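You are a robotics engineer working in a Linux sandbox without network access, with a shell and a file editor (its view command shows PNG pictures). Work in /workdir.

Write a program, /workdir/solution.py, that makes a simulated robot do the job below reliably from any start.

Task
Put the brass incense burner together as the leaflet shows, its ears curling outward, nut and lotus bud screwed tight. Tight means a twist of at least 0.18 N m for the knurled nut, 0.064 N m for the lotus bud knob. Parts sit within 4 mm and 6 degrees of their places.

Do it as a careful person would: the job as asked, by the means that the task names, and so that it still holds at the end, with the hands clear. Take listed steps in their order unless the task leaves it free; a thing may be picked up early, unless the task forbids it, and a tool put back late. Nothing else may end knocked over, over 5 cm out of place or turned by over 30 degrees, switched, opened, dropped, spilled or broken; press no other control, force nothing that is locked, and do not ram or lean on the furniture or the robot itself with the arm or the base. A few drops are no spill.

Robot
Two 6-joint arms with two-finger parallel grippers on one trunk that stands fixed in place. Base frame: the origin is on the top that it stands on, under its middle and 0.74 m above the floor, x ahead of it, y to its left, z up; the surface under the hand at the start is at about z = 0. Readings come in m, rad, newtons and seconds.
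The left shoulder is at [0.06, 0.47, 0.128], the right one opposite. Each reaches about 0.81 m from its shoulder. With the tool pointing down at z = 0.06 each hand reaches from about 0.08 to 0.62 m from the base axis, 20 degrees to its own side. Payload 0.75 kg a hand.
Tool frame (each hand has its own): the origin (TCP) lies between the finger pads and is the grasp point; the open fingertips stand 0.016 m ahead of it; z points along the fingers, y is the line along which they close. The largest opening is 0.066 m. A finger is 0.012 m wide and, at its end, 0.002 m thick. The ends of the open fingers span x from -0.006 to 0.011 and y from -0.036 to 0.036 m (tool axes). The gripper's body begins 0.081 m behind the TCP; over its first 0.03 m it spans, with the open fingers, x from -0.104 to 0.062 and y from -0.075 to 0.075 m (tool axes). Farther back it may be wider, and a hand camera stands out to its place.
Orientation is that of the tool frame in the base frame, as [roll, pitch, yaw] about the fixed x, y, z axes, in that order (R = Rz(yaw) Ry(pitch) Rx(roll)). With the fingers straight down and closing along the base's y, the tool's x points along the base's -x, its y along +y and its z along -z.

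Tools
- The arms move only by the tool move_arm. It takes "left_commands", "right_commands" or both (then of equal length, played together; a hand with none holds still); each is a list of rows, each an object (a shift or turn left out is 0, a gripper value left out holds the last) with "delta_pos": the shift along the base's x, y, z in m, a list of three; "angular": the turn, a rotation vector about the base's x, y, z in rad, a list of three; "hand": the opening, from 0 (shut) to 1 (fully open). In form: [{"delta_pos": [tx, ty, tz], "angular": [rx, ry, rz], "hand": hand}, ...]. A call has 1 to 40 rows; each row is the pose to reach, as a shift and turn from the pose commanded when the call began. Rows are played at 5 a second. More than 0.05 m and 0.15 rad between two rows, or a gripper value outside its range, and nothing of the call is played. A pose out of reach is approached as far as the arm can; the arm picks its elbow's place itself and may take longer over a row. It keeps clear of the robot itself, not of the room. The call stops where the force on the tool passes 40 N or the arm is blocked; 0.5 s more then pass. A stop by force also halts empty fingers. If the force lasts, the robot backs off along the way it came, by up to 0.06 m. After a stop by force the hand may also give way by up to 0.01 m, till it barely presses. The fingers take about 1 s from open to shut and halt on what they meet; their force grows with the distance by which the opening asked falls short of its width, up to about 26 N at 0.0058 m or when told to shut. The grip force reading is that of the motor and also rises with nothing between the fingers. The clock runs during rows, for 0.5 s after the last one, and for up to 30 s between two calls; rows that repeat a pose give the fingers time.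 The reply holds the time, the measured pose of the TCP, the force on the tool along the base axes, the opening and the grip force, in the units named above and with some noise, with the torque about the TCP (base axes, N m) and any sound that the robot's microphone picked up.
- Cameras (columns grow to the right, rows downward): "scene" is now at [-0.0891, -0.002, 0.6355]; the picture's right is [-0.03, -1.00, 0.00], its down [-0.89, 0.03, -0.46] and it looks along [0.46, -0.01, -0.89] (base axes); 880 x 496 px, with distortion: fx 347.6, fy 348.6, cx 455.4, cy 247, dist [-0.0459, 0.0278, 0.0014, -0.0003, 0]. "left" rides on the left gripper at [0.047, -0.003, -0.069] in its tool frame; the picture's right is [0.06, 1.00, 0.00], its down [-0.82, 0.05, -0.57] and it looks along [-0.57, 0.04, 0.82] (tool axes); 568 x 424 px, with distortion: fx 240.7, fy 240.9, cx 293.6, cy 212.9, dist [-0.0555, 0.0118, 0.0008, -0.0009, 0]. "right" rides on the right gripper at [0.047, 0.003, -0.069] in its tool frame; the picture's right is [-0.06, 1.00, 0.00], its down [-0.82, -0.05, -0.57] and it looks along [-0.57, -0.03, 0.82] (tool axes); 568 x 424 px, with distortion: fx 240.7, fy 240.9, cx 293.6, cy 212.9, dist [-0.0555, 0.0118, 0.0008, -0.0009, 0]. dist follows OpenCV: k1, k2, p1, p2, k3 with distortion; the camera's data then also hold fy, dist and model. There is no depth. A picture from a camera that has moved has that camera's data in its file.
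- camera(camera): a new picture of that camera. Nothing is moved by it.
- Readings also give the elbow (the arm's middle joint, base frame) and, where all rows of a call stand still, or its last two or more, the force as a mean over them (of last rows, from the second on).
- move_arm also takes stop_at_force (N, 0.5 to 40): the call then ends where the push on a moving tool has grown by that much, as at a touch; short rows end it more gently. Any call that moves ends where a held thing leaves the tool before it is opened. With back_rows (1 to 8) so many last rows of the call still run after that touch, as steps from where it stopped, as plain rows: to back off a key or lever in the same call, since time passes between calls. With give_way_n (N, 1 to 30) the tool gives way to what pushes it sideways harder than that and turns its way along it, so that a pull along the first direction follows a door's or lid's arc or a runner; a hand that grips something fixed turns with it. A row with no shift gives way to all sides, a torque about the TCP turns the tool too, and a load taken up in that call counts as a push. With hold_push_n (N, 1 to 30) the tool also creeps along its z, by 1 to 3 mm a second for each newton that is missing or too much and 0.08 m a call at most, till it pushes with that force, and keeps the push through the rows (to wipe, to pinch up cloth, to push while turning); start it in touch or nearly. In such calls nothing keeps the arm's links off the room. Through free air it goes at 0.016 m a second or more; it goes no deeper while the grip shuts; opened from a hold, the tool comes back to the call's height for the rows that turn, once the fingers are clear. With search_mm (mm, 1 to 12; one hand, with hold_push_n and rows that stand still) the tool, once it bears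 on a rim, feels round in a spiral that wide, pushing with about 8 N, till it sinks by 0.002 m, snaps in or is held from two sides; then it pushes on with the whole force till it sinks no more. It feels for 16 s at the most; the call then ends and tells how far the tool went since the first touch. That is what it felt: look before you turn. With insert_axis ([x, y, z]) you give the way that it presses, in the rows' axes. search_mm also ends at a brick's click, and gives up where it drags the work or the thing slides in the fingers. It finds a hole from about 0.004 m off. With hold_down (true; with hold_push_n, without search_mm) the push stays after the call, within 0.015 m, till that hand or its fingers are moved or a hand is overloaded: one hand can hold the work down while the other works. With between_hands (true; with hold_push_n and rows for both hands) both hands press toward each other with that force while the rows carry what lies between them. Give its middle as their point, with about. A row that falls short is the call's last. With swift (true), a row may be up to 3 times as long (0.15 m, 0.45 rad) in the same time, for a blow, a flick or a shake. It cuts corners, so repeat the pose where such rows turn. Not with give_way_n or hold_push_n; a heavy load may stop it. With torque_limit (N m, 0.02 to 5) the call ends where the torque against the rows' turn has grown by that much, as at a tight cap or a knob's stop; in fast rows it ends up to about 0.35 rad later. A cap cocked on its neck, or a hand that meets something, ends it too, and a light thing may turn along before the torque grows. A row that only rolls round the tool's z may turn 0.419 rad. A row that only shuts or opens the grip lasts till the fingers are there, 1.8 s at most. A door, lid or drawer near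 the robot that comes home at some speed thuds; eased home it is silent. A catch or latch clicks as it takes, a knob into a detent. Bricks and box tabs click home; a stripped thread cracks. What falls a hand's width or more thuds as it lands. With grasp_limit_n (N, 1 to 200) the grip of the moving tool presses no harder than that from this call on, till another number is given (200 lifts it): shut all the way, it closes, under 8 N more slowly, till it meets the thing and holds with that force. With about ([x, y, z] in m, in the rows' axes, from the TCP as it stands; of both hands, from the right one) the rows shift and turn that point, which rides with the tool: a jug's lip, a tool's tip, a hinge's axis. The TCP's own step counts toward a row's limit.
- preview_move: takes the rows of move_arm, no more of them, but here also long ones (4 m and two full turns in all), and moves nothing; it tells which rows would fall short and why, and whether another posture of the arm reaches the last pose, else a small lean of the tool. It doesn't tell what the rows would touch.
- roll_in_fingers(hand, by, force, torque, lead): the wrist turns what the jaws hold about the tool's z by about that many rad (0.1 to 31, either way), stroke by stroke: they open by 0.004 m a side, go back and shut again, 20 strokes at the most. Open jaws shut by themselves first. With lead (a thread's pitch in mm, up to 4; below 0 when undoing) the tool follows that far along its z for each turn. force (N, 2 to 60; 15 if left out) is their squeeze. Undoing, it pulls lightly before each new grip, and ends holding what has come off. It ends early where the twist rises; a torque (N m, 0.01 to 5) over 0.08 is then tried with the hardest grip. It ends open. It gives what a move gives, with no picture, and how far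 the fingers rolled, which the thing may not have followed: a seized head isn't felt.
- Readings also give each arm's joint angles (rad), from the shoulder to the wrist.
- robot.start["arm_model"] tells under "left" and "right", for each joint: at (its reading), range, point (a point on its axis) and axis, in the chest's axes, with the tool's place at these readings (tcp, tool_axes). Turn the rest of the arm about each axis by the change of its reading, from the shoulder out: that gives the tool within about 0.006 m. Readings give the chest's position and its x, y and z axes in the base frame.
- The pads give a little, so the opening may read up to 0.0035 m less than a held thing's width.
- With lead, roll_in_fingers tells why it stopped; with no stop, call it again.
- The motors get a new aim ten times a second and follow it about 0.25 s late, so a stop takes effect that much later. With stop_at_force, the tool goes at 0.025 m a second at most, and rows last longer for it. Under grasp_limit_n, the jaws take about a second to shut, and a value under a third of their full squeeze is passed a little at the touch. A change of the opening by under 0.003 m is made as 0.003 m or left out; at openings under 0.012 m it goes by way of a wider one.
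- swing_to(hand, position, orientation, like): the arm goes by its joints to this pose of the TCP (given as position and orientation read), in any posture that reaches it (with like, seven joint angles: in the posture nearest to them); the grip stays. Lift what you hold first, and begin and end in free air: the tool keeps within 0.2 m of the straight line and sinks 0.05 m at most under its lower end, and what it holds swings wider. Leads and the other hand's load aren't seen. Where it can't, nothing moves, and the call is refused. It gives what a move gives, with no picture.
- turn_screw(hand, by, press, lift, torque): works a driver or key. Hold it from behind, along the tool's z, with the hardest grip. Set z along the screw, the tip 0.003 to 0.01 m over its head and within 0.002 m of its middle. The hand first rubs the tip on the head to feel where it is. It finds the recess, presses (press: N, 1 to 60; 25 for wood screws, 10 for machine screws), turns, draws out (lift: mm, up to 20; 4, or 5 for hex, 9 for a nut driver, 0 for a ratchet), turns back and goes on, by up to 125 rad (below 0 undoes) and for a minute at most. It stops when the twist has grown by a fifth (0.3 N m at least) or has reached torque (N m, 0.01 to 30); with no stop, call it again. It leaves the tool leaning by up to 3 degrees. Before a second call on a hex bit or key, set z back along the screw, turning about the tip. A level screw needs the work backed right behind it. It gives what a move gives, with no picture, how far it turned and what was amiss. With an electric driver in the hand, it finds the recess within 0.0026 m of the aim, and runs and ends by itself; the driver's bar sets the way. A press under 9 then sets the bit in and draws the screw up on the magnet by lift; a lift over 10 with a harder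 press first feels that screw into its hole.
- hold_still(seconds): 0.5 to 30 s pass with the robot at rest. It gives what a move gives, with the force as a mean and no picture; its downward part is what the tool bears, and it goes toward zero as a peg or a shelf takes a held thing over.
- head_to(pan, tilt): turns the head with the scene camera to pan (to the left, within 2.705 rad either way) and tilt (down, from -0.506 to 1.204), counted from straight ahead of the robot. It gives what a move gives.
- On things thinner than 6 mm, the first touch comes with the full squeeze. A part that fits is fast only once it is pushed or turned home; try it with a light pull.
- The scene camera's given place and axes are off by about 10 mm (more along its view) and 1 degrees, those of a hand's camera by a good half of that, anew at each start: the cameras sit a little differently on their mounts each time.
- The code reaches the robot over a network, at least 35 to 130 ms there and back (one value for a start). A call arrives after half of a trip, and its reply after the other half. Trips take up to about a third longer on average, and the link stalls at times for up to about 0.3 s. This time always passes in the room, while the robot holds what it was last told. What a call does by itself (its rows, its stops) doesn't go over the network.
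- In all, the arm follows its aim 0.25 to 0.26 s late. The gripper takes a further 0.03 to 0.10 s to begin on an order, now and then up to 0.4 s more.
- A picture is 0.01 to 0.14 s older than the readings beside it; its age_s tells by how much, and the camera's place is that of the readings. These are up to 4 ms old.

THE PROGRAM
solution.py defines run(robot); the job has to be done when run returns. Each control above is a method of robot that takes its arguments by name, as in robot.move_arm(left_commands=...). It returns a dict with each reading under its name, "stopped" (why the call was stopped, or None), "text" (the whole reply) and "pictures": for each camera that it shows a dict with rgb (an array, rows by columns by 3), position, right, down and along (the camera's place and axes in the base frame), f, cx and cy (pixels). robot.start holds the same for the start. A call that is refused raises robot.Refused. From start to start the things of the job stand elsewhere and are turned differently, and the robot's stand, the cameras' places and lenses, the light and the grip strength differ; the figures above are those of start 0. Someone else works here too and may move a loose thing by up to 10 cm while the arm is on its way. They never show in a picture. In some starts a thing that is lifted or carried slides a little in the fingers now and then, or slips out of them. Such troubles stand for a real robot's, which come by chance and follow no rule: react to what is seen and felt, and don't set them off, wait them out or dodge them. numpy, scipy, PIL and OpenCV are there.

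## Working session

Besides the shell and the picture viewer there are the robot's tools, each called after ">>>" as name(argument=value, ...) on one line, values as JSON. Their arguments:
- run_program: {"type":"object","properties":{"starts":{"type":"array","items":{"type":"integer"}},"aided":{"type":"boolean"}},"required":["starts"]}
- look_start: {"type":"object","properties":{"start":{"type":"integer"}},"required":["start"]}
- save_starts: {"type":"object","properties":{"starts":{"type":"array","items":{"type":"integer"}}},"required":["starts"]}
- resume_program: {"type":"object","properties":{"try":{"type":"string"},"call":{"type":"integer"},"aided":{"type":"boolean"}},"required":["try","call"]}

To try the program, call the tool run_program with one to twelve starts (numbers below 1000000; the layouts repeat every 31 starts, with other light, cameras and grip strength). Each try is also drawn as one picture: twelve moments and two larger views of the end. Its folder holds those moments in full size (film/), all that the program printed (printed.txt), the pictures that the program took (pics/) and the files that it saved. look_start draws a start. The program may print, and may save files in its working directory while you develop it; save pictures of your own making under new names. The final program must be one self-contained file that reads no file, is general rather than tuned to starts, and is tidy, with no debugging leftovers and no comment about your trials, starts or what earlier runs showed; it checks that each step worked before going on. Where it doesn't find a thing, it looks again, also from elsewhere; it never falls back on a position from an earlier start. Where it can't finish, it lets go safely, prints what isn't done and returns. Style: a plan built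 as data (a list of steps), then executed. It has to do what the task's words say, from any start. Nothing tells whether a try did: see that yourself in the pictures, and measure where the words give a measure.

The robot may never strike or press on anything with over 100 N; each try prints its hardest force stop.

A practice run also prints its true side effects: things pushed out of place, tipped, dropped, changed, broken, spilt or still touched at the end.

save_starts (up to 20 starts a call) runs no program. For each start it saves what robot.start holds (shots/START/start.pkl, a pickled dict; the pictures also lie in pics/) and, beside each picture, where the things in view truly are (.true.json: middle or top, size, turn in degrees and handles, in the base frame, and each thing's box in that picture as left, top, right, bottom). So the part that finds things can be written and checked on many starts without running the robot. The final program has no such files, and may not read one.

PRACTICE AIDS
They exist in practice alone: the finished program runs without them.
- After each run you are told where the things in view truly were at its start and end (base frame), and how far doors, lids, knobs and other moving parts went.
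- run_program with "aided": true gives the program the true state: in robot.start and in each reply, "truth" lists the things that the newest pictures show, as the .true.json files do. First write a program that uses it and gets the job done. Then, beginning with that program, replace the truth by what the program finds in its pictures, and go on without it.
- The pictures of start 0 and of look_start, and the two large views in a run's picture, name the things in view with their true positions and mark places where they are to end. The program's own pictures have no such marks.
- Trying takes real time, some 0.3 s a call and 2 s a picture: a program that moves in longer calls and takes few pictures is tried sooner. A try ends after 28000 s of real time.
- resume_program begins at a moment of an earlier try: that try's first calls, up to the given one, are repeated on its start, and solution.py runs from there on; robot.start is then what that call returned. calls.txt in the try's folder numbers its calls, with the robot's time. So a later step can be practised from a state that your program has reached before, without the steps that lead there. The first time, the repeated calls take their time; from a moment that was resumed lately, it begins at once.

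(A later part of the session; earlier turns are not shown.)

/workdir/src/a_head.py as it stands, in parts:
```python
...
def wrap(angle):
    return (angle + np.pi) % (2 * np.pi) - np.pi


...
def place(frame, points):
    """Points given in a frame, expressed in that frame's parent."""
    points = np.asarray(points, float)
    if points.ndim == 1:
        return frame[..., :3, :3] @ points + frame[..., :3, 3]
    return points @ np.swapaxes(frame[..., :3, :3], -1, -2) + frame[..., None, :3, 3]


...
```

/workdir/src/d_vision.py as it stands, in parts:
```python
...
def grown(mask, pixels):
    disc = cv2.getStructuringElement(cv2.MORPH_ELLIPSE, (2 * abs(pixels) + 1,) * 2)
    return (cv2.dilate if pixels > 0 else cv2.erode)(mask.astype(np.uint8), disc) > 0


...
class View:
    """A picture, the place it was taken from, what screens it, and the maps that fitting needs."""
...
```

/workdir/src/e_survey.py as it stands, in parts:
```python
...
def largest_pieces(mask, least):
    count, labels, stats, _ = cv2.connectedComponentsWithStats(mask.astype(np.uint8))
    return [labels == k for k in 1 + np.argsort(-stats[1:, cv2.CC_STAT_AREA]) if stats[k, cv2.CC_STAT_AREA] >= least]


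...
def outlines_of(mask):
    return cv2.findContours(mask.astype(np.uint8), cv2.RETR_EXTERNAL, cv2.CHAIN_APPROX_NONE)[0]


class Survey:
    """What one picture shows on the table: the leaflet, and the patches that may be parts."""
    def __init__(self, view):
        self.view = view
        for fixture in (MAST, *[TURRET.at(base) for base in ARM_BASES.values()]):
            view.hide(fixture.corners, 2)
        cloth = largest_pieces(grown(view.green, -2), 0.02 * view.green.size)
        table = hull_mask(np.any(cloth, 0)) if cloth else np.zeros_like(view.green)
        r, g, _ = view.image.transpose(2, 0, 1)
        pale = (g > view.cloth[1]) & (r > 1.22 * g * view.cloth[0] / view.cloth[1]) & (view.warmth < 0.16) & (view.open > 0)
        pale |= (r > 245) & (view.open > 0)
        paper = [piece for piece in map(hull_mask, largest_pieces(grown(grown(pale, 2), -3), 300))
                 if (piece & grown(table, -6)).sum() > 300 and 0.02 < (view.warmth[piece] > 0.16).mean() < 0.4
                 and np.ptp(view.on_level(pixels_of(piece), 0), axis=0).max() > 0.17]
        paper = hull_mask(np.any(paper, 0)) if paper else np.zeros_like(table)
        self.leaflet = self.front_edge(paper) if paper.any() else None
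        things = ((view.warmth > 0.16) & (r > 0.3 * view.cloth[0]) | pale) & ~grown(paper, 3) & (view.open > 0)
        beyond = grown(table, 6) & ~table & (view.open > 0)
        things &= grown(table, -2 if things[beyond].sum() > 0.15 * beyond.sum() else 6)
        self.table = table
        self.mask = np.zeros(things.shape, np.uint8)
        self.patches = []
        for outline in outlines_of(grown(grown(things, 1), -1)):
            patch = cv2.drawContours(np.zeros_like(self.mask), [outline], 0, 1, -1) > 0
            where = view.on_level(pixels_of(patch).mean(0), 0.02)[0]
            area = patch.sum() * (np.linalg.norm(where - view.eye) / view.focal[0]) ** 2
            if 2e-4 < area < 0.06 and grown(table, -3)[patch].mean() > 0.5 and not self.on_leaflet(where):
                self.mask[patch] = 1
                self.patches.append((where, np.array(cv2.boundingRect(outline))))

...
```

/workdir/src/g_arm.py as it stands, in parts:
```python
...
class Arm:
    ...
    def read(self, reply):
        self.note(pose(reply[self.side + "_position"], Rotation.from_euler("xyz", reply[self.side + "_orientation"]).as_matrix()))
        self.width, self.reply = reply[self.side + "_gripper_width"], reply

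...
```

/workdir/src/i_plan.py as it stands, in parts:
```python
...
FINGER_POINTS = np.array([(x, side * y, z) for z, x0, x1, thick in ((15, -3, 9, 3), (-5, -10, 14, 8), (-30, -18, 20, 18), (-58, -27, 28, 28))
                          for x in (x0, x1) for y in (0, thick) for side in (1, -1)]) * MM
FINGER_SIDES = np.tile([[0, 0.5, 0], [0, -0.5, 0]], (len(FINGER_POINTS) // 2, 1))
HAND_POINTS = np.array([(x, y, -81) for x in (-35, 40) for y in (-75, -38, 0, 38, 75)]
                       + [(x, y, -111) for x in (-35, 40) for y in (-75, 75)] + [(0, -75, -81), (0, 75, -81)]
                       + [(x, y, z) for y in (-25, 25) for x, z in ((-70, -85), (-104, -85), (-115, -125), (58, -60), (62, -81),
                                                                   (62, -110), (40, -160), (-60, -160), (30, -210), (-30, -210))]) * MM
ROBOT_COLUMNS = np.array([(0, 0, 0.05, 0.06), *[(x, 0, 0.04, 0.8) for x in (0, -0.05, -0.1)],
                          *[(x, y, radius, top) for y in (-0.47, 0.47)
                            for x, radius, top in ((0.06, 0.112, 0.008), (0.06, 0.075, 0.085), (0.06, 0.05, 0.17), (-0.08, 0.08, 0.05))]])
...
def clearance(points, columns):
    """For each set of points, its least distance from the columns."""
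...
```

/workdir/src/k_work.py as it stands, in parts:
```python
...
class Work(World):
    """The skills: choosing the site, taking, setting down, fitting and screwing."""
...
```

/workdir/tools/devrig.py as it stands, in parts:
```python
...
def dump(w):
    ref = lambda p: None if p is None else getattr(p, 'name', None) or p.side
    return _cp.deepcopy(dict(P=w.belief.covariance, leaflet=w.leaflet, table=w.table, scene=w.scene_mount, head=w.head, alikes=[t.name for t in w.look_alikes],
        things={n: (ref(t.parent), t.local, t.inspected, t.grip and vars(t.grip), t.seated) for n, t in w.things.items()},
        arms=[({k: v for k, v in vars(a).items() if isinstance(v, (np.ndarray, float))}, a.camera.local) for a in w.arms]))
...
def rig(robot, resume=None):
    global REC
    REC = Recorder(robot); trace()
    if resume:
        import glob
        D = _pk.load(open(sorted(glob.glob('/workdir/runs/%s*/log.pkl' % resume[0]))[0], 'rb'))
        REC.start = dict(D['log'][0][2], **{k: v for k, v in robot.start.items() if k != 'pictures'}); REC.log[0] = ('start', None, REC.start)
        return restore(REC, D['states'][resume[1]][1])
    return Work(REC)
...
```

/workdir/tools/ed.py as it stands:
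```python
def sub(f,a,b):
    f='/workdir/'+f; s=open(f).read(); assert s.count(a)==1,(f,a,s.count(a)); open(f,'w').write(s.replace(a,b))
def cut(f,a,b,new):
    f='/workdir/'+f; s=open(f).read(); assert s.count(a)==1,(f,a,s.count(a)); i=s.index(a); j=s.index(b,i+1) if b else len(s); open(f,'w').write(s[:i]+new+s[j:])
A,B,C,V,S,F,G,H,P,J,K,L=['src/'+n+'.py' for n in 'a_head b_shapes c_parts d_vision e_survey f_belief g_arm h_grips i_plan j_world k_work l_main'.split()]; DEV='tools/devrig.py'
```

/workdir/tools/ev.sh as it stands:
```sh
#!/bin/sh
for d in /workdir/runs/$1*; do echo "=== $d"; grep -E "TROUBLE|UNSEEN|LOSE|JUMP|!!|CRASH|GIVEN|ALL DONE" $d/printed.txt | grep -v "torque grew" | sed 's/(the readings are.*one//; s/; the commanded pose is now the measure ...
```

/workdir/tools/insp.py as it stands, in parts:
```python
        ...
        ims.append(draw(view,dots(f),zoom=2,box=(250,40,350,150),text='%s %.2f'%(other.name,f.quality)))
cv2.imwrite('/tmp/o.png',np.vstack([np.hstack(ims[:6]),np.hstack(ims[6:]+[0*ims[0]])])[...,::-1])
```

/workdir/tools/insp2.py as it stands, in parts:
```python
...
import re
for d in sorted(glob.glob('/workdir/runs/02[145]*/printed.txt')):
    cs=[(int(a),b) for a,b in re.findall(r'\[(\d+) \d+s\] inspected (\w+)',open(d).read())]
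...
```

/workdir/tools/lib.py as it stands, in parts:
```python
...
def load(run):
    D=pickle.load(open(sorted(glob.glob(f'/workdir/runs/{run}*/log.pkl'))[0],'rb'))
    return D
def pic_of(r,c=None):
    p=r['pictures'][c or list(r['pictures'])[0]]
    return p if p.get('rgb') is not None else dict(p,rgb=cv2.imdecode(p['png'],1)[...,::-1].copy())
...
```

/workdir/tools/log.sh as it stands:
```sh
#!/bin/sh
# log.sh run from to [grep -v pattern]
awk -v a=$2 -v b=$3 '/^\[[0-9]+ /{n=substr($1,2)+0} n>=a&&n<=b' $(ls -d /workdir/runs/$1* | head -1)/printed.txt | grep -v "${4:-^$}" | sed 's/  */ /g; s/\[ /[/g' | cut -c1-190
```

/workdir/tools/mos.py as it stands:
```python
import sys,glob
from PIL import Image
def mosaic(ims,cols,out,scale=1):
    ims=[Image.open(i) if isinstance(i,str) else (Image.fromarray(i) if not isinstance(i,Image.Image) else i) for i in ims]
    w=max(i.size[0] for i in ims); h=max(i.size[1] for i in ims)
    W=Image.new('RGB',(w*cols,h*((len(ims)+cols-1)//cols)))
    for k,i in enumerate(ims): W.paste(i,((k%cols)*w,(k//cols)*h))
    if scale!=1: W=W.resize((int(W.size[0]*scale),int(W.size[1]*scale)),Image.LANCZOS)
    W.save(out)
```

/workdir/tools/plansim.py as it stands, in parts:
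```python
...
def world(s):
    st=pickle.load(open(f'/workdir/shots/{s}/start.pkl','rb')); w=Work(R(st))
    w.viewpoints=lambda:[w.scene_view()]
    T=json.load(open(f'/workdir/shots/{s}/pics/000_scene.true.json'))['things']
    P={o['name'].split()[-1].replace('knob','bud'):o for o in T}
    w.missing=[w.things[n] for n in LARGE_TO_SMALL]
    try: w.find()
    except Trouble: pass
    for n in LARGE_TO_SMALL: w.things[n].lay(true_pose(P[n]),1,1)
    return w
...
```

>>> run_program(starts=[39,54,32,55,61,34,35,37,38,43], aided=true)

```text
start 39: the program ran to its end; ended at 1088 s after 670 calls; force stops 0; side effects: none; picture: runs/026_start39/film.png
truly, at the start (base frame, m): burner foot middle [0.411, -0.142, 0.04], turned -180.0 degrees; burner stem middle [0.298, -0.368, 0.018], turned -37.0 degrees; burner bowl middle [0.154, 0.056, 0.028], turned 169.0 degrees; burner ear middle [0.267, 0.193, 0.05], turned -52.0 degrees; burner ear middle [0.219, 0.255, 0.05], turned 128.0 degrees; burner neck middle [0.189, -0.182, 0.014], turned 175.0 degrees; copper ash cup middle [0.199, -0.306, 0.018], turned 170.0 degrees; burner lid middle [0.478, 0.238, 0.037], turned -113.0 degrees; knurled nut middle [0.032, -0.302, 0.013], turned 44.0 degrees; lotus bud knob middle [0.186, -0.068, 0.013], turned -34.0 degrees; ear stand middle [0.243, 0.224, 0.014], turned -52.0 degrees; leaflet middle [0.618, -0.175, 0.133], turned -85.0 degrees
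truly, at the end (base frame, m): burner foot middle [0.322, 0.075, 0.04], turned 138.0 degrees; burner bowl middle [0.322, 0.074, 0.088], turned -164.0 degrees; burner ear middle [0.242, 0.052, 0.122], turned -164.0 degrees; burner ear middle [0.403, 0.097, 0.122], turned 16.0 degrees; burner neck middle [0.323, 0.074, 0.123], turned -102.0 degrees; burner lid middle [0.325, 0.074, 0.156], turned 74.0 degrees; lotus bud knob middle [0.325, 0.074, 0.203], turned -94.0 degrees; ear stand middle [0.246, 0.225, 0.014], turned -52.0 degrees; leaflet middle [0.618, -0.175, 0.133], turned -85.0 degrees
                                                                                                                                                                                                                                                                                                                                                                                                                                                                                          
[661 1075s] BACK OUT

start 54: the program ran to its end; ended at 1002 s after 603 calls; force stops 0; side effects: none; picture: runs/026_start54/film.png
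truly, at the start (base frame, m): burner foot middle [0.282, 0.13, 0.04], turned 7.0 degrees; burner stem middle [0.121, 0.246, 0.018], turned 78.0 degrees; burner bowl middle [-0.001, -0.271, 0.028], turned -45.0 degrees; burner ear middle [0.211, -0.317, 0.05], turned 120.0 degrees; burner ear middle [0.249, -0.385, 0.05], turned -60.0 degrees; burner neck middle [-0.002, 0.251, 0.014], turned -73.0 degrees; copper ash cup middle [0.285, 0.442, 0.018], turned 85.0 degrees; burner lid middle [-0.046, -0.111, 0.037], turned -179.0 degrees; knurled nut middle [0.258, 0.28, 0.013], turned -169.0 degrees; lotus bud knob middle [0.236, -0.062, 0.013], turned 179.0 degrees; ear stand middle [0.23, -0.351, 0.014], turned 120.0 degrees
truly, at the end (base frame, m): burner foot middle [0.194, 0.044, 0.04], turned 16.0 degrees; burner bowl middle [0.194, 0.044, 0.088], turned -128.0 degrees; burner ear middle [0.247, 0.11, 0.122], turned 52.0 degrees; burner ear middle [0.142, -0.021, 0.122], turned -128.0 degrees; burner neck middle [0.194, 0.045, 0.123], turned -20.0 degrees; burner lid middle [0.194, 0.046, 0.156], turned 11.0 degrees; lotus bud knob middle [0.194, 0.046, 0.203], turned 87.0 degrees; ear stand middle [0.232, -0.35, 0.014], turned 120.0 degrees
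                                                                                                                                                                                                                                                                                                                                                                                                                                                                                           
[594 989s] BACK OUT

start 32: the program ran to its end; ended at 1055 s after 655 calls; force stops 0; side effects: none; picture: runs/026_start32/film.png
truly, at the start (base frame, m): burner foot middle [0.229, 0.051, 0.04], turned 95.0 degrees; burner stem middle [0.338, 0.167, 0.018], turned -99.0 degrees; burner bowl middle [0.233, -0.147, 0.028], turned 43.0 degrees; burner ear middle [0.348, -0.319, 0.05], turned 109.0 degrees; burner ear middle [0.373, -0.393, 0.05], turned -71.0 degrees; burner neck middle [0.046, 0.211, 0.014], turned -108.0 degrees; copper ash cup middle [0.285, 0.342, 0.018], turned 11.0 degrees; burner lid middle [0.077, -0.137, 0.037], turned 78.0 degrees; knurled nut middle [0.17, 0.173, 0.013], turned -153.0 degrees; lotus bud knob middle [0.356, 0.084, 0.013], turned -64.0 degrees; ear stand middle [0.36, -0.356, 0.014], turned 109.0 degrees
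truly, at the end (base frame, m): burner foot middle [0.227, 0.051, 0.04], turned 92.0 degrees; burner bowl middle [0.227, 0.051, 0.088], turned 117.0 degrees; burner ear middle [0.189, 0.126, 0.122], turned 117.0 degrees; burner ear middle [0.265, -0.023, 0.122], turned -63.0 degrees; burner neck middle [0.227, 0.05, 0.123], turned -84.0 degrees; burner lid middle [0.227, 0.048, 0.156], turned 122.0 degrees; lotus bud knob middle [0.227, 0.048, 0.203], turned -29.0 degrees; ear stand middle [0.359, -0.356, 0.014], turned 111.0 degrees
                                                                                                                                                                                                                                                                                                                                                                                                                                                                                          
[646 1042s] BACK OUT

start 55: the program ran to its end; ended at 982 s after 641 calls; force stops 0; side effects: none; picture: runs/026_start55/film.png
truly, at the start (base frame, m): burner foot middle [0.204, 0.022, 0.04], turned -97.0 degrees; burner stem middle [0.381, -0.131, 0.018], turned 28.0 degrees; burner bowl middle [0.414, 0.363, 0.028], turned 39.0 degrees; burner ear middle [0.201, 0.422, 0.05], turned -107.0 degrees; burner ear middle [0.226, 0.496, 0.05], turned 73.0 degrees; burner neck middle [0.112, -0.307, 0.014], turned 142.0 degrees; copper ash cup middle [0.283, -0.277, 0.018], turned -81.0 degrees; burner lid middle [0.252, 0.284, 0.037], turned 80.0 degrees; knurled nut middle [0.24, 0.164, 0.013], turned 116.0 degrees; lotus bud knob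 middle [0.337, 0.1, 0.013], turned 89.0 degrees; ear stand middle [0.213, 0.459, 0.014], turned -107.0 degrees; leaflet middle [0.603, 0.023, 0.133], turned -80.0 degrees
truly, at the end (base frame, m): burner foot middle [0.188, 0.029, 0.04], turned -113.0 degrees; burner bowl middle [0.188, 0.029, 0.088], turned -157.0 degrees; burner ear middle [0.11, -0.003, 0.122], turned -157.0 degrees; burner ear middle [0.265, 0.061, 0.122], turned 23.0 degrees; burner neck middle [0.188, 0.03, 0.123], turned 28.0 degrees; burner lid middle [0.188, 0.029, 0.156], turned 50.0 degrees; lotus bud knob middle [0.188, 0.029, 0.203], turned -138.0 degrees; ear stand middle [0.215, 0.46, 0.014], turned -108.0 degrees; leaflet middle [0.507, -0.143, 0.133], turned -38.0 degrees
                                                                                                                                                                                                                                                                                                                                                                                                                                                                                           
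[632 970s] BACK OUT

start 61: the program ran to its end; ended at 960 s after 599 calls; force stops 0; side effects: none; picture: runs/026_start61/film.png
truly, at the start (base frame, m): burner foot middle [0.136, -0.227, 0.04], turned 85.0 degrees; burner stem middle [0.19, 0.424, 0.018], turned 2.0 degrees; burner bowl middle [0.395, 0.044, 0.028], turned -63.0 degrees; burner ear middle [0.339, -0.224, 0.05], turned 128.0 degrees; burner ear middle [0.386, -0.287, 0.05], turned -52.0 degrees; burner neck middle [0.039, 0.237, 0.014], turned 104.0 degrees; copper ash cup middle [0.167, 0.269, 0.018], turned 140.0 degrees; burner lid middle [0.143, 0.04, 0.037], turned -100.0 degrees; knurled nut middle [0.271, 0.24, 0.013], turned 73.0 degrees; lotus bud knob middle [0.251, 0.156, 0.013], turned -124.0 degrees; ear stand middle [0.363, -0.255, 0.014], turned 128.0 degrees
truly, at the end (base frame, m): burner foot middle [0.137, -0.232, 0.04], turned 79.0 degrees; burner bowl middle [0.137, -0.231, 0.088], turned -61.0 degrees; burner ear middle [0.097, -0.158, 0.122], turned 119.0 degrees; burner ear middle [0.177, -0.305, 0.122], turned -61.0 degrees; burner neck middle [0.137, -0.231, 0.123], turned 175.0 degrees; burner lid middle [0.138, -0.23, 0.156], turned 164.0 degrees; lotus bud knob middle [0.138, -0.23, 0.203], turned -101.0 degrees; ear stand middle [0.361, -0.256, 0.014], turned 128.0 degrees
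                                                                                                                                                                                                                                                                                                                                                                                                                                                                                           
[590 948s] BACK OUT

start 34: the program ran to its end; ended at 1016 s after 658 calls; force stops 1, the hardest at 40 N; side effects: none; picture: runs/026_start34/film.png
truly, at the start (base frame, m): burner foot middle [0.289, -0.048, 0.04], turned -96.0 degrees; burner stem middle [0.147, -0.097, 0.018], turned 158.0 degrees; burner bowl middle [0.141, 0.132, 0.028], turned -12.0 degrees; burner ear middle [0.308, 0.164, 0.05], turned -91.0 degrees; burner ear middle [0.31, 0.242, 0.05], turned 89.0 degrees; burner neck middle [0.34, -0.337, 0.014], turned 34.0 degrees; copper ash cup middle [0.154, -0.32, 0.018], turned 57.0 degrees; burner lid middle [0.424, 0.198, 0.037], turned -75.0 degrees; knurled nut middle [0.18, 0.016, 0.013], turned -65.0 degrees; lotus bud knob middle [0.067, -0.129, 0.013], turned 6.0 degrees; ear stand middle [0.309, 0.203, 0.014], turned -91.0 degrees; leaflet middle [0.592, -0.152, 0.133], turned -92.0 degrees
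truly, at the end (base frame, m): burner foot middle [0.259, 0.046, 0.04], turned -103.0 degrees; burner bowl middle [0.259, 0.047, 0.088], turned 9.0 degrees; burner ear middle [0.342, 0.059, 0.122], turned 9.0 degrees; burner ear middle [0.176, 0.034, 0.122], turned -171.0 degrees; burner neck middle [0.258, 0.048, 0.123], turned 87.0 degrees; burner lid middle [0.257, 0.046, 0.156], turned -30.0 degrees; lotus bud knob middle [0.257, 0.046, 0.203], turned -70.0 degrees; ear stand middle [0.308, 0.203, 0.014], turned -92.0 degrees; leaflet middle [0.592, -0.152, 0.133], turned -92.0 degrees
                                                                                                                                                                                                                                                                                                                                                                                                                                                                                          
[649 1003s] BACK OUT

start 35: the program ran to its end; ended at 1075 s after 722 calls; force stops 0; side effects: none; picture: runs/026_start35/film.png
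truly, at the start (base frame, m): burner foot middle [0.156, -0.043, 0.04], turned 47.0 degrees; burner stem middle [0.012, -0.318, 0.018], turned 128.0 degrees; burner bowl middle [0.168, 0.193, 0.028], turned 14.0 degrees; burner ear middle [0.2, 0.319, 0.05], turned -87.0 degrees; burner ear middle [0.196, 0.396, 0.05], turned 93.0 degrees; burner neck middle [0.331, -0.198, 0.014], turned -76.0 degrees; copper ash cup middle [0.199, -0.208, 0.018], turned 45.0 degrees; burner lid middle [0.353, 0.228, 0.037], turned -60.0 degrees; knurled nut middle [0.33, 0.016, 0.013], turned 35.0 degrees; lotus bud knob middle [0.301, -0.299, 0.013], turned -126.0 degrees; leaflet middle [0.552, 0.082, 0.133], turned -88.0 degrees; ear stand middle [0.198, 0.357, 0.014], turned -87.0 degrees
truly, at the end (base frame, m): burner foot middle [0.156, -0.043, 0.04], turned 47.0 degrees; burner bowl middle [0.156, -0.043, 0.088], turned 56.0 degrees; burner ear middle [0.203, 0.026, 0.122], turned 56.0 degrees; burner ear middle [0.109, -0.113, 0.122], turned -124.0 degrees; burner neck middle [0.155, -0.042, 0.123], turned -61.0 degrees; burner lid middle [0.155, -0.041, 0.156], turned 76.0 degrees; lotus bud knob middle [0.155, -0.041, 0.203], turned -46.0 degrees; ear stand middle [0.198, 0.355, 0.014], turned -86.0 degrees
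                                                                                                                                                                                                                                                                                                                                                                                                                                                                                          
[713 1062s] BACK OUT

start 37: the program ran to its end; ended at 1008 s after 618 calls; force stops 0; side effects: none; picture: runs/026_start37/film.png
truly, at the start (base frame, m): burner foot middle [0.184, -0.092, 0.04], turned -97.0 degrees; burner stem middle [0.319, -0.001, 0.018], turned -53.0 degrees; burner bowl middle [0.156, 0.183, 0.028], turned 1.0 degrees; burner ear middle [0.345, 0.338, 0.05], turned -57.0 degrees; burner ear middle [0.304, 0.405, 0.05], turned 123.0 degrees; burner neck middle [0.453, -0.315, 0.014], turned -162.0 degrees; copper ash cup middle [0.253, -0.248, 0.018], turned 34.0 degrees; burner lid middle [0.328, 0.152, 0.037], turned -44.0 degrees; knurled nut middle [0.288, -0.354, 0.013], turned -115.0 degrees; lotus bud knob middle [0.45, -0.118, 0.013], turned 58.0 degrees; leaflet middle [0.623, 0.002, 0.133], turned -99.0 degrees; ear stand middle [0.324, 0.372, 0.014], turned -57.0 degrees
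truly, at the end (base frame, m): burner foot middle [0.191, 0.036, 0.04], turned -100.0 degrees; burner bowl middle [0.191, 0.036, 0.088], turned 56.0 degrees; burner ear middle [0.237, 0.106, 0.122], turned 56.0 degrees; burner ear middle [0.144, -0.033, 0.122], turned -124.0 degrees; burner neck middle [0.19, 0.037, 0.123], turned -60.0 degrees; burner lid middle [0.189, 0.038, 0.156], turned 1.0 degrees; lotus bud knob middle [0.189, 0.038, 0.203], turned 52.0 degrees; ear stand middle [0.324, 0.372, 0.014], turned -57.0 degrees
                                                                                                                                                                                                                                                                                                                                                                                                                                                                                           
[609 994s] BACK OUT

start 38: the program ran to its end; ended at 1245 s after 799 calls; force stops 0; side effects: none; picture: runs/026_start38/film.png
truly, at the start (base frame, m): burner foot middle [0.269, -0.076, 0.04], turned 8.0 degrees; burner stem middle [0.147, -0.098, 0.018], turned 164.0 degrees; burner bowl middle [0.134, 0.162, 0.028], turned 91.0 degrees; burner ear middle [0.225, 0.307, 0.05], turned -114.0 degrees; burner ear middle [0.258, 0.377, 0.05], turned 66.0 degrees; burner neck middle [0.374, -0.238, 0.014], turned -22.0 degrees; copper ash cup middle [0.416, -0.379, 0.018], turned -169.0 degrees; burner lid middle [0.296, 0.071, 0.037], turned 97.0 degrees; knurled nut middle [0.158, 0.007, 0.013], turned -107.0 degrees; lotus bud knob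 middle [0.453, 0.188, 0.013], turned -154.0 degrees; leaflet middle [0.611, 0.069, 0.133], turned -87.0 degrees; ear stand middle [0.242, 0.342, 0.014], turned -114.0 degrees
truly, at the end (base frame, m): burner foot middle [0.254, -0.062, 0.04], turned 4.0 degrees; burner bowl middle [0.254, -0.062, 0.088], turned 126.0 degrees; burner ear middle [0.205, 0.006, 0.122], turned 126.0 degrees; burner ear middle [0.303, -0.13, 0.122], turned -54.0 degrees; burner neck middle [0.253, -0.062, 0.123], turned -3.0 degrees; burner lid middle [0.254, -0.063, 0.156], turned 9.0 degrees; lotus bud knob middle [0.254, -0.063, 0.203], turned 119.0 degrees; ear stand middle [0.243, 0.345, 0.014], turned -112.0 degrees
                                                                                                                                                                                                                                                                                                                                                                                                                                                                                          
[790 1232s] BACK OUT

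start 43: the program ran to its end; ended at 1069 s after 668 calls; force stops 0; side effects: none; picture: runs/026_start43/film.png
truly, at the start (base frame, m): burner foot middle [0.194, 0.054, 0.04], turned 133.0 degrees; burner stem middle [0.341, 0.379, 0.018], turned -17.0 degrees; burner bowl middle [0.175, -0.168, 0.028], turned -106.0 degrees; burner ear middle [0.184, -0.323, 0.05], turned 119.0 degrees; burner ear middle [0.221, -0.392, 0.05], turned -61.0 degrees; burner neck middle [0.006, 0.268, 0.014], turned -161.0 degrees; copper ash cup middle [0.156, 0.316, 0.018], turned 105.0 degrees; burner lid middle [-0.048, -0.138, 0.037], turned -86.0 degrees; knurled nut middle [0.228, 0.355, 0.013], turned 8.0 degrees; lotus bud knob middle [0.181, 0.2, 0.013], turned 6.0 degrees; ear stand middle [0.203, -0.358, 0.014], turned 119.0 degrees
truly, at the end (base frame, m): burner foot middle [0.179, 0.06, 0.04], turned 118.0 degrees; burner bowl middle [0.179, 0.06, 0.088], turned -78.0 degrees; burner ear middle [0.162, 0.142, 0.122], turned 102.0 degrees; burner ear middle [0.196, -0.022, 0.122], turned -78.0 degrees; burner neck middle [0.178, 0.061, 0.123], turned 125.0 degrees; burner lid middle [0.18, 0.061, 0.156], turned 88.0 degrees; lotus bud knob middle [0.18, 0.061, 0.203], turned 77.0 degrees; ear stand middle [0.208, -0.356, 0.014], turned 120.0 degrees
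                                                                                                                                                                                                                                                                                                                                                                                                                                                                                          
[659 1056s] BACK OUT
```

```bash
cd /workdir; sh tools/ev.sh 026 16 | grep -v "is not where\|ALL DONE"; cat > tools/fin.py <<'EOF'
from lib import *
for pat in sys.argv[1:]:
  for d in sorted(glob.glob('/workdir/runs/%s*/log.pkl'%pat)):
    D=pickle.load(open(d,'rb')); T={}; lf=[]
    for c,(n,k,r) in enumerate(D['log']):
        for o in r.get('truth',[]):
            nm=o['name'].split()[-1]; T[nm]=o
            if nm=='leaflet' and (not lf or np.linalg.norm(np.subtract(lf[-1][1],o['centre']))>.004): lf.append((c,o['centre'],o['yaw']))
    if not T: continue
    f=lambda a,b:'%.1f'%(1e3*np.linalg.norm(np.subtract(T[a]['centre'],T[b]['centre'])[:2]))
    print(d.split('/')[-2],'bowl/neck/lid to foot',f('bowl','foot'),f('neck','foot'),f('lid','foot'),'neck-bowl',f('neck','bowl'),'lid-neck',f('lid','neck'),'z',T['nut']['centre'][2],T['knob']['centre'][2],lf[1:] or '')
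EOF
cd tools; python fin.py 025 026; python rel.py 026 | head -8
```

```text
=== /workdir/runs/026_start32
[16 40s] JUMP stem [0.338, 0.167, 0.018] [0.314, 0.227, 0.018] tilt 0
[17 40s] JUMP stem [0.314, 0.227, 0.018] [0.308, 0.243, 0.018] tilt 0
[18 40s] LOSE stem see
=== /workdir/runs/026_start34
[25 45s] JUMP foot [0.289, -0.049, 0.04] [0.278, 0.013, 0.04] tilt 0
[26 45s] !! move_arm stopped in row 13 (right hand): the force on the tool passed its limit at 40 N []
[27 46s] TROUBLE the right arm was stopped: stopped in row 13 (right hand): the force on the tool passed its limit at 40 N ['perform', 'set_out', 'sli
[44 77s] JUMP foot [0.278, 0.013, 0.04] [0.268, 0.044, 0.04] tilt 0
[512 787s] TROUBLE the right arm was stopped: out of reach ['put_on', 'carry', 'set_down', 'travel', 'follow']
=== /workdir/runs/026_start35
=== /workdir/runs/026_start37
[24 50s] JUMP foot [0.184, -0.092, 0.04] [0.187, 0.04, 0.04] tilt 0
=== /workdir/runs/026_start38
[23 42s] JUMP foot [0.269, -0.076, 0.04] [0.253, -0.058, 0.04] tilt 0
[155 260s] JUMP nut [0.048, -0.146, 0.02] [0.106, -0.214, 0.02] tilt 58
[156 260s] JUMP nut [0.106, -0.214, 0.02] [0.104, -0.203, 0.015] tilt 93
[157 260s] LOSE nut see
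[157 261s] JUMP nut [0.104, -0.203, 0.015] [0.126, -0.19, 0.013] tilt 90
[179 300s] !! move_arm stopped in row 6 (right hand): the held thing left the tool []
[180 301s] TROUBLE the right arm was stopped: stopped in row 6 (right hand): the held thing left the tool ['put_on', 'carry', 'take', 'line', 'follow'
[184 305s] LOSE nut back_out
[578 901s] !! move_arm stopped in row 11 (left hand): the held thing left the tool []
[579 902s] TROUBLE the left arm was stopped: stopped in row 11 (left hand): the held thing left the tool ['put_on', 'carry', 'set_down', 'travel', 'fo
[580 903s] LOSE bud back_out
=== /workdir/runs/026_start39
[23 52s] JUMP foot [0.411, -0.142, 0.04] [0.325, 0.066, 0.04] tilt 0
[24 52s] !! move_arm stopped in row 32 (right hand): the held thing left the tool []
[25 52s] TROUBLE the right arm was stopped: stopped in row 32 (right hand): the held thing left the tool ['perform', 'set_out', 'slide', 'line', 'foll
[35 75s] LOSE foot see
=== /workdir/runs/026_start43
[122 218s] TROUBLE the left arm was stopped: out of reach ['take', 'close_on', 'reach_for', 'settle', 'line', 'follow']
[360 594s] JUMP stem [0.194, 0.054, 0.042] [0.179, 0.059, 0.042] tilt 0
[427 715s] JUMP neck [0.006, 0.268, 0.014] [-0.059, 0.264, 0.014] tilt 0
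[429 715s] LOSE neck see
=== /workdir/runs/026_start54
[24 54s] JUMP foot [0.282, 0.13, 0.04] [0.199, 0.046, 0.04] tilt 0
=== /workdir/runs/026_start55
[112 204s] JUMP bowl [0.414, 0.363, 0.028] [0.449, 0.413, 0.028] tilt 0
[114 204s] LOSE bowl see
[114 206s] JUMP bowl [0.45, 0.414, 0.028] [0.463, 0.432, 0.028] tilt 0
[136 256s] JUMP leaflet [0.603, 0.023, 0.133] [0.507, -0.143, 0.133] tilt 0
[300 488s] TROUBLE the left arm was stopped: out of reach ['take', 'close_on', 'reach_for', 'settle', 'line', 'follow']
[331 538s] JUMP stem [0.204, 0.023, 0.042] [0.188, 0.029, 0.042] tilt 0
=== /workdir/runs/026_start61
[16 47s] JUMP stem [0.19, 0.424, 0.018] [0.216, 0.373, 0.018] tilt 0
[18 47s] LOSE stem see
025_start33 bowl/neck/lid to foot 1.0 2.0 3.0 neck-bowl 1.0 lid-neck 1.0 z 0.083 0.203 
025_start39 bowl/neck/lid to foot 1.4 322.6 189.8 neck-bowl 322.3 lid-neck 509.8 z 0.013 0.013 
025_start42 bowl/neck/lid to foot 1.0 2.2 3.0 neck-bowl 1.4 lid-neck 1.4 z 0.083 0.203 
025_start45 bowl/neck/lid to foot 1.0 1.0 0.0 neck-bowl 1.4 lid-neck 1.0 z 0.083 0.203 
025_start46 bowl/neck/lid to foot 0.0 1.4 2.2 neck-bowl 1.4 lid-neck 1.0 z 0.083 0.203 
025_start49 bowl/neck/lid to foot 0.0 1.4 2.2 neck-bowl 1.4 lid-neck 1.0 z 0.083 0.203 
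025_start53 bowl/neck/lid to foot 1.0 0.0 1.4 neck-bowl 1.0 lid-neck 1.4 z 0.083 0.203 
025_start54 bowl/neck/lid to foot 0.0 283.7 282.6 neck-bowl 283.7 lid-neck 364.7 z 0.02 0.021 
026_start32 bowl/neck/lid to foot 0.0 1.0 3.0 neck-bowl 1.0 lid-neck 2.0 z 0.083 0.203 
026_start34 bowl/neck/lid to foot 1.0 2.2 2.0 neck-bowl 1.4 lid-neck 2.2 z 0.083 0.203 
026_start35 bowl/neck/lid to foot 0.0 1.4 2.2 neck-bowl 1.4 lid-neck 1.0 z 0.083 0.203 
026_start37 bowl/neck/lid to foot 0.0 1.4 2.8 neck-bowl 1.4 lid-neck 1.4 z 0.083 0.203 
026_start38 bowl/neck/lid to foot 0.0 1.0 1.0 neck-bowl 1.0 lid-neck 1.4 z 0.083 0.203 
026_start39 bowl/neck/lid to foot 1.0 1.4 3.2 neck-bowl 1.0 lid-neck 2.0 z 0.083 0.203 
026_start43 bowl/neck/lid to foot 0.0 1.4 1.4 neck-bowl 1.4 lid-neck 2.0 z 0.083 0.203 
026_start54 bowl/neck/lid to foot 0.0 1.0 2.0 neck-bowl 1.0 lid-neck 1.0 z 0.083 0.203 
026_start55 bowl/neck/lid to foot 0.0 1.0 0.0 neck-bowl 1.0 lid-neck 1.0 z 0.083 0.203 [(137, [0.507, -0.143, 0.133], -38.0)]
026_start61 bowl/neck/lid to foot 1.0 1.0 2.2 neck-bowl 0.0 lid-neck 1.4 z 0.083 0.203 
stem 10 ahead/side/up/sight mean [ 0.2 -0.   0.5 -0.3] sd [0.7 0.4 0.3 0.5] max horiz 1.3 q 0.47 min 0.40
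bowl 10 ahead/side/up/sight mean [-0.1  0.2  1.8 -1.5] sd [0.8 0.3 0.9 1. ] max horiz 1.3 q 0.60 min 0.43
nut 10 ahead/side/up/sight mean [-0.8 -0.2  0.5 -0.8] sd [0.3 0.5 0.5 0.5] max horiz 1.2 q 0.32 min 0.25
ear 20 ahead/side/up/sight mean [ 0.2 -0.3  0.4  0.1] sd [1.1 1.3 0.8 1.1] max horiz 2.9 q 0.42 min 0.23
neck 10 ahead/side/up/sight mean [ 0.4 -0.1  1.8 -1.3] sd [0.9 1.  1.5 1.2] max horiz 3.7 q 0.65 min 0.43
cup 10 ahead/side/up/sight mean [ 0.   0.1  0.1 -0. ] sd [0.5 0.4 0.4 0.5] max horiz 1.1 q 0.77 min 0.65
lid 10 ahead/side/up/sight mean [ 0.  -0.2  1.3 -1.1] sd [0.3 0.4 0.4 0.4] max horiz 1.0 q 0.53 min 0.45
bud 10 ahead/side/up/sight mean [-0.1  0.   0.6 -0.5] sd [0.9 0.4 1.  1.3] max horiz 1.5 q 0.45 min 0.38
```

```bash
cd /workdir; sh tools/log.sh 026_start55 114 140 "fit \|found\|  [a-z]* err"| cut -c1-150 | grep -v "^\[[0-9]* [0-9]*s\] [a-z]* err"; sh tools/log.sh 026_start38 146 157 | cut -c1-150; cd tools; python - <<'EOF'
from lib import *
D=load('026_start55'); S=D['states']['in bowl'][1]; print(np.array(S['leaflet'])[[0,4,8,9,13,17]])
for c in range(126,140):
    n,k,r=D['log'][c]; print(c,n,k.get('camera',''),r.get('left_position'),r.get('left_elbow'),len(k.get('left_commands',[])))
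for run,c in(('026_start34',512),('026_start43',122),('026_start55',300),('025_start42',120)):
    D=load(run)
    for i in range(c-2,c+1):
        n,k,r=D['log'][i]
        if 'out of reach' in r['text']:
            s='left' if 'left_commands' in k else 'right'; print(run,r[s+'_joint angles'],[l for l in r['text'].split('\n') if 'reach' in l])
EOF
```

```text
[114 204s] LOSE bowl see
[114 204s] TROUBLE the bowl is not where it was ['take', 'close_on', 'reach_for', 'see', 'lose']
[114 204s] BACK OUT
[114 206s] JUMP bowl [0.45, 0.414, 0.028] [0.463, 0.432, 0.028] tilt 0
[124 216s] TAKE bowl left pitch 0 cost 5.0 final
[134 237s] gripped width 5.3 off [1.3 1.5 -0.3]
[136 238s] == mark in bowl
[136 238s] FIT IN bowl
[136 256s] JUMP leaflet [0.603, 0.023, 0.133] [0.507, -0.143, 0.133] tilt 0
[148 244s] lower from 25.0 to -8.0: at 0.3 side [0.6 -0.6] F [0.5 -1. 5.5]
[153 249s] fit l foot q 0.60 n 94 s 1 [0.6 0.3 0.2] [0.6 0.4 2. ]
[153 249s] fit l stem q 0.00 n 0 s 0 [0. 0. 0.] [0. 0. 0.]
[153 249s] fit l bowl q 0.71 n 429 s 3 [0.4 -0.6 0.3] [-0.4 -0.2 -2.2]
[153 249s] foot err [3.6 2. 0.1] tilt 0 | stem err [2.7 1.3 0. ] tilt 0 | bowl err [2.8 2.7 0.2] tilt 0
[153 249s] == mark screw nut
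[154 249s] TAKE nut right pitch 0 cost 0.0 final
[155 260s] JUMP nut [0.048, -0.146, 0.02] [0.106, -0.214, 0.02] tilt 58
[156 260s] JUMP nut [0.106, -0.214, 0.02] [0.104, -0.203, 0.015] tilt 93
[157 260s] fit r nut q 0.00 n 81 s 0 [0.1 0.6 0.1] [0. 0. -0.]
[157 260s] nut err [-55.1 53. 4.5] tilt 93
[157 260s] LOSE nut see
[157 260s] TROUBLE the nut is not where it was ['take', 'close_on', 'reach_for', 'see', 'lose']
[157 260s] BACK OUT
[157 261s] JUMP nut [0.104, -0.203, 0.015] [0.126, -0.19, 0.013] tilt 90
[[0.71 0.73 0.04 0.13]
 [0.78 0.9  0.04 0.13]
 [0.84 1.08 0.04 0.13]
 [0.76 0.71 0.07 0.27]
 [0.83 0.88 0.07 0.27]
 [0.89 1.06 0.07 0.27]]
126 camera left None None 0
127 move_arm  [0.5036, 0.4106, 0.0871] [0.227, 0.4491, 0.383] 3
128 camera left None None 0
129 move_arm  [0.5042, 0.4089, 0.0718] [0.2312, 0.448, 0.3801] 2
130 camera left None None 0
131 move_arm  [0.5021, 0.4092, 0.0546] [0.2361, 0.448, 0.3769] 4
132 move_arm  [0.5042, 0.4099, 0.0549] [0.2379, 0.448, 0.3761] 2
133 camera left None None 0
134 move_arm  [0.5055, 0.4102, 0.0549] [0.2379, 0.448, 0.3761] 2
135 move_arm  [0.505, 0.4104, 0.0804] [0.233, 0.449, 0.3788] 6
136 camera left None None 0
137 move_arm  [0.2022, -0.0015, 0.1548] [0.122, 0.2768, 0.3567] 40
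138 move_arm  [0.2022, -0.0017, 0.1548] [0.122, 0.2768, 0.3567] 1
139 camera left None None 0
026_start34 [1.644, 0.052, 0.0, 1.831, 0.108, 1.162, -0.885] ["right hand out of reach, approached as far as the arm can: row 22 (row 22: the arm would meet the robot's body; short by 0.021 m and 0.052 rad)"]
026_start43 [1.319, -0.517, 0.0, 2.772, -0.733, 0.956, -1.239] ["left hand out of reach, approached as far as the arm can: row 2 (row 2: the arm would meet the robot's body; short by 0.009 m and 0.0 rad)"]
026_start55 [0.539, -0.433, 0.0, 2.698, -0.555, 1.112, 2.145] ["left hand out of reach, approached as far as the arm can: row 2 (row 2: the arm would meet the robot's body; short by 0.004 m and 0.0 rad)"]
025_start42 [0.737, -0.583, 0.0, 2.796, 0.902, 0.443, 1.913] ["right hand out of reach, approached as far as the arm can: row 1 (row 1: the arm would meet the robot's body; short by 0.021 m and 0.035 rad)"]
```

```bash
cd /workdir/tools; python - <<'EOF'
from lib import *
import re
for d in sorted(glob.glob('/workdir/runs/02[1456]*/log.pkl')):
    t=open(d.replace('log.pkl','printed.txt')).read()
    if 'out of reach' not in t: continue
    D=pickle.load(open(d,'rb'))
    class R: start=D['log'][0][2]
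    w=Work(R)
    for n,k,r in D['log']:
        if "would meet" in r['text']:
            a=w.arms['right hand out' in r['text']]; a.read(r); H=place(a.read_tool,HAND_POINTS); F=place(a.read_tool,FINGER_POINTS+FINGER_SIDES*a.width); P=np.r_[H,F]
            cl=[(clearance(P[i][None],[c]).item(),j,i) for j,c in enumerate(ROBOT_COLUMNS) for i in range(len(P))]; c,j,i=min(cl)
            print(d.split('/')[-2],'%.0f'%(c*1e3),ROBOT_COLUMNS[j],P[i],(np.r_[HAND_POINTS,FINGER_POINTS][i]*1e3).round(),'q',a.reading,re.search(r'short by [\d.]+',r['text']).group(0))
D=load('026_start55'); c=[i for i,l in enumerate(D['log']) if l[1] and l[1].get('camera')=='scene'][0]; print(c)
p=pic_of(D['log'][c][2]); v=View(p); s=Survey(v); im=p['rgb'].copy(); print(s.leaflet)
cv2.drawContours(im,outlines_of(s.table),0,(255,0,255),1); cv2.imwrite('/tmp/o.png',im[...,::-1])
EOF
```

```text
024_start11 15 [ 0.06 -0.47  0.07  0.09] [ 0.11 -0.41  0.1 ] [-115.  -25. -125.] q [ 0.73 -0.58  2.8   0.91  0.45  1.89] short by 0.021
024_start14 31 [0.06 0.47 0.07 0.09] [0.1  0.37 0.09] [ 20.  18. -30.] q [-0.95 -0.35  2.59 -0.3   1.18 -0.57] short by 0.01
025_start42 15 [ 0.06 -0.47  0.07  0.09] [ 0.11 -0.41  0.1 ] [-115.  -25. -125.] q [ 0.74 -0.58  2.8   0.9   0.44  1.92] short by 0.021
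026_start34 -25 [-0.05  0.    0.04  0.8 ] [-0.05 -0.01  0.27] [-115.  -25. -125.] q [ 1.64  0.05  1.83  0.11  1.16 -0.88] short by 0.021
026_start43 20 [0.06 0.47 0.05 0.17] [0.1  0.42 0.14] [ -35.  -75. -111.] q [-1.32 -0.52  2.77  0.73  0.95  1.24] short by 0.009
026_start55 27 [0.06 0.47 0.07 0.09] [0.13 0.43 0.11] [ 40.  75. -81.] q [-0.54 -0.43  2.7   0.56  1.11 -2.15] short by 0.004
9
(array([0.75, 0.93]), array([ 0.93, -0.36]), 0.21)
```

View /tmp/o.png

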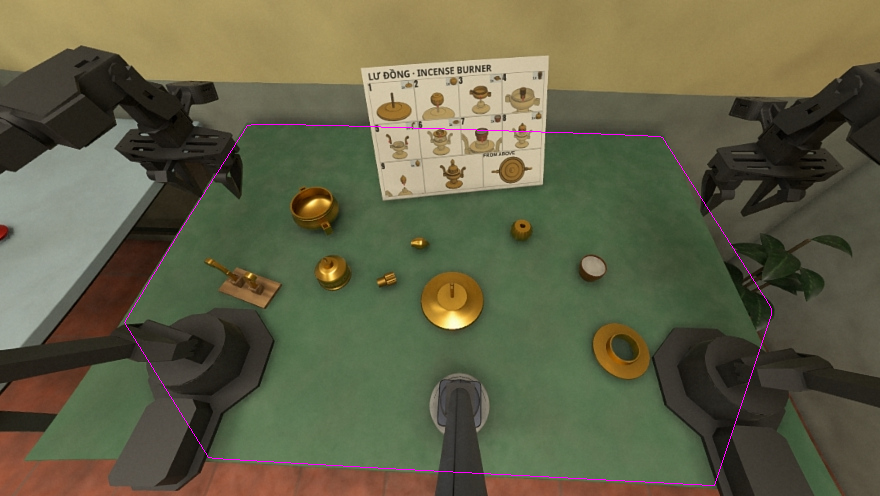

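```bash
cd /workdir/tools; cat > leaf.py <<'EOF'
from lib import *
def cases():
    for d in sorted(glob.glob('/workdir/runs/02[0-9]*/log.pkl')+glob.glob('/workdir/runs/03[0-9]*/log.pkl')):
        try: D=pickle.load(open(d,'rb'))
        except Exception: continue
        c=[i for i,l in enumerate(D['log']) if l[1] and l[1].get('camera')=='scene']
        if c and c[0]<14: yield d.split('/')[-2],pic_of(D['log'][c[0]][2]),[o for l in D['log'][:c[0]+1] for o in l[2].get('truth',[]) if o['name']=='leaflet']
    for d in sorted(glob.glob('/workdir/shots/*/start.pkl')):
        yield 'shot'+d.split('/')[-2],pickle.load(open(d,'rb'))['pictures']['scene'],[o for o in json.load(open(d.replace('start.pkl','pics/000_scene.true.json')))['things'] if o['name']=='leaflet']
import os
if not os.path.exists('/tmp/leaf.pkl') or len(sys.argv)>1: pickle.dump(list(cases()),open('/tmp/leaf.pkl','wb'))
n=0
for name,p,T in pickle.load(open('/tmp/leaf.pkl','rb')):
    s=Survey(View(p)); n+=1
    if not T: 
        if s.leaflet and s.leaflet[0][0]>0 : print(name,'no truth',s.leaflet)
        continue
    o=T[-1]; c=np.array(o['centre'][:2])
    if not s.leaflet: print(name,'MISSED',c,o['yaw']); continue
    m,b,h=s.leaflet; d=c-m; yaw=np.degrees(wrap(np.arctan2(b[1],b[0])-np.radians(o['yaw']+90)))
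    if not(.05<d@b<.11 and abs(d@[-b[1],b[0]])<h-.18 and abs(yaw)<6): print(name,'depth %.3f side %.3f half %.2f yaw %.0f'%(d@b,d@[-b[1],b[0]],h,yaw),c)
print(n)
EOF
python leaf.py; python - <<'EOF'
from ed import *
sub(S,"largest_pieces(grown(grown(pale, 2), -3), 300))","largest_pieces(grown(grown(pale & grown(table, 8), 2), -3), 300))")
EOF
echo after; python leaf.py
```

```text
020_start3 depth 0.143 side -0.641 half 0.21 yaw -17 [ 0.59 -0.15]
021_start8 depth 0.176 side -0.579 half 0.21 yaw -24 [ 0.62 -0.17]
024_start11 depth 0.117 side -0.658 half 0.21 yaw -15 [ 0.64 -0.09]
024_start8 depth 0.172 side -0.581 half 0.21 yaw -24 [ 0.62 -0.17]
025_start46 no truth (array([ 0.53, -0.09]), array([ 0.99, -0.1 ]), 0.21)
025_start53 depth 0.145 side -0.543 half 0.21 yaw -14 [ 0.64 -0.06]
026_start55 depth 0.187 side -0.901 half 0.21 yaw -31 [0.6  0.02]
shot15 no truth (array([ 0.55, -0.07]), array([ 0.99, -0.12]), 0.21)
shot18 no truth (array([ 0.71, -0.32]), array([0.82, 0.57]), 0.21)
shot24 no truth (array([ 0.53, -0.01]), array([0.98, 0.17]), 0.21)
68
after
025_start46 no truth (array([ 0.53, -0.09]), array([ 0.99, -0.1 ]), 0.21)
shot15 no truth (array([ 0.55, -0.07]), array([ 0.99, -0.12]), 0.21)
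shot18 no truth (array([0.49, 0.16]), array([1.  , 0.09]), np.float64(0.21315668325559023))
shot24 no truth (array([ 0.53, -0.01]), array([0.98, 0.17]), 0.21)
68
```

```bash
cd /workdir; for r in 43 55 39; do echo == $r; a=$(grep "mark tighten nut" runs/026_start$r/printed.txt | head -1 | sed 's/^\[\([0-9]*\).*/\1/'); b=$(grep "mark put_in_socket first" runs/026_start$r/printed.txt | head -1 | sed 's/^\[\([0-9]*\).*/\1/'); sh tools/log.sh 026_start$r $((a-22)) $b | grep -E "regrip|twist.*limit|mark" | sed "s/'torque_limit'/L/; s/'hold_push_n'/P/; s/in hand//; s/\([0-9]\.[0-9][0-9]\)[0-9]*/\1/g" | cut -c1-140; done
```

```text
== 43
[296 483s] regrip h 66.9  [-0.3 -0.3 35.6] w 25.4 {'nut': (0.08, 66.0), 'bowl': (0.08, -75.0), 'foot': (0.04, 120.0)}
[297 488s] twist {L: 0.11} True roll 2.68 cmd 2.70 z 102.7 F [-1.3 2.6 0.1] Tz -0.07 w 25.4
[304 498s] regrip h 66.1  [0.6 0.1 33.8] w 25.7 {'nut': (0.08, 119.0), 'bowl': (0.08, -75.0), 'foot': (0.04, 120.0)}
[305 503s] twist {L: 0.11} True roll 2.68 cmd 2.70 z 100.4 F [-1.3 2.9 0. ] Tz -0.04 w 25.1
[310 511s] regrip h 65.1  [-0.6 0.1 35.3] w 25.7 {'nut': (0.08, 178.0), 'bowl': (0.08, -76.0), 'foot': (0.04, 119.0)}
[312 515s] twist {L: 0.11} False roll 0.78 cmd 0.79 z 100.8 F [0.1 -1.8 1.6] Tz 0.10 w 25.4
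[314 517s] == mark tighten nut
[319 522s] regrip h 63.8  [-1.1 -0.3 33.5] w 25.4 {'nut': (0.08, -10.0), 'bowl': (0.08, -77.0), 'foot': (0.04, 118.0)}
[322 529s] twist {L: 0.32, P: 3} False roll -0.26 cmd -0.26 z 97.0 F [0.1 0.9 0. ] Tz 0.05 w 25.1
[327 535s] regrip h 63.5  [1.6 -0. 33.8] w 25.4 {'nut': (0.08, -11.0), 'bowl': (0.08, -77.0), 'foot': (0.04, 118.0)}
[330 542s] twist {L: 0.32, P: 3} False roll -0.25 cmd -0.25 z 97.2 F [-0.5 2.2 -0.6] Tz 0.01 w 25.1
[333 547s] == mark put_in_socket first ear
== 55
[240 402s] regrip h 65.7  [0.3 -0.2 32.6] w 25.6 {'nut': (0.08, -120.0), 'bowl': (0.08, -147.0), 'foot': (0.04, -103.0)}
[241 407s] twist {L: 0.11} True roll 2.68 cmd 2.70 z 98.7 F [-1.1 2. 0.8] Tz -0.07 w 25.2
[249 419s] regrip h 64.7  [1.2 -0.4 31.6] w 25.6 {'nut': (0.08, -62.0), 'bowl': (0.08, -148.0), 'foot': (0.04, -104.0)}
[250 423s] twist {L: 0.11} True roll 2.69 cmd 2.70 z 97.2 F [-4.5 0.4 -0.4] Tz -0.00 w 25.2
[257 434s] regrip h 64.1  [0.5 -0.2 33.7] w 25.6 {'nut': (0.08, -2.0), 'bowl': (0.08, -156.0), 'foot': (0.04, -112.0)}
[259 439s] twist {L: 0.11} False roll 1.08 cmd 1.08 z 97.8 F [-2.1 5.6 0.7] Tz 0.11 w 25.2
[261 441s] == mark tighten nut
[269 450s] regrip h 63.3  [-2.1 0.3 31.9] w 25.0 {'nut': (0.08, 151.0), 'bowl': (0.08, -157.0), 'foot': (0.04, -113.0)}
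[272 453s] twist {L: 0.32, P: 3} False roll -0.45 cmd -0.45 z 95.3 F [2.9 -6.6 4.1] Tz 0.16 w 25.0
[281 462s] regrip h 63.5  [-0.2 -0. 34.8] w 25.0 {'nut': (0.08, 149.0), 'bowl': (0.08, -158.0), 'foot': (0.04, -113.0)}
[284 467s] twist {L: 0.32, P: 3} False roll -0.44 cmd -0.44 z 98.3 F [2.1 -7.3 3.7] Tz -0.02 w 25.0
[287 470s] == mark put_in_socket first ear
== 39
[257 453s] regrip h 66.4  [0. -0.2 33.2] w 25.1 {'nut': (0.08, 22.0), 'bowl': (0.08, -163.0), 'foot': (0.04, 138.0)}
[258 457s] twist {L: 0.11} True roll 2.68 cmd 2.70 z 99.4 F [2.7 -6. 1.1] Tz -0.03 w 25.1
[263 465s] regrip h 65.3  [0.3 -0.7 34.1] w 25.5 {'nut': (0.08, 75.0), 'bowl': (0.08, -163.0), 'foot': (0.04, 138.0)}
[264 469s] twist {L: 0.11} True roll 2.69 cmd 2.70 z 99.3 F [0.8 -2.9 0.8] Tz 0.01 w 25.5
[269 477s] regrip h 64.3  [-0.2 -0.6 35.2] w 25.8 {'nut': (0.08, 128.0), 'bowl': (0.08, -163.0), 'foot': (0.04, 138.0)}
[271 482s] twist {L: 0.11} False roll 0.75 cmd 0.76 z 99.1 F [-1.3 1.9 1.9] Tz 0.04 w 25.5
[273 484s] == mark tighten nut
[278 489s] regrip h 62.4  [-0.4 0. 35. ] w 25.5 {'nut': (0.08, -29.0), 'bowl': (0.08, -163.0), 'foot': (0.04, 138.0)}
[281 504s] twist {L: 0.32, P: 3} False roll 0.25 cmd 0.25 z 96.9 F [-3.2 5.8 0.1] Tz 0.07 w 25.1
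[288 512s] regrip h 62.2  [-0.1 -0.1 32.4] w 25.5 {'nut': (0.08, -52.0), 'bowl': (0.08, -164.0), 'foot': (0.04, 138.0)}
[291 519s] twist {L: 0.32, P: 3} False roll -0.26 cmd -0.25 z 94.0 F [-2.7 4.6 0.3] Tz 0.08 w 25.1
[294 522s] == mark put_in_socket first ear
```

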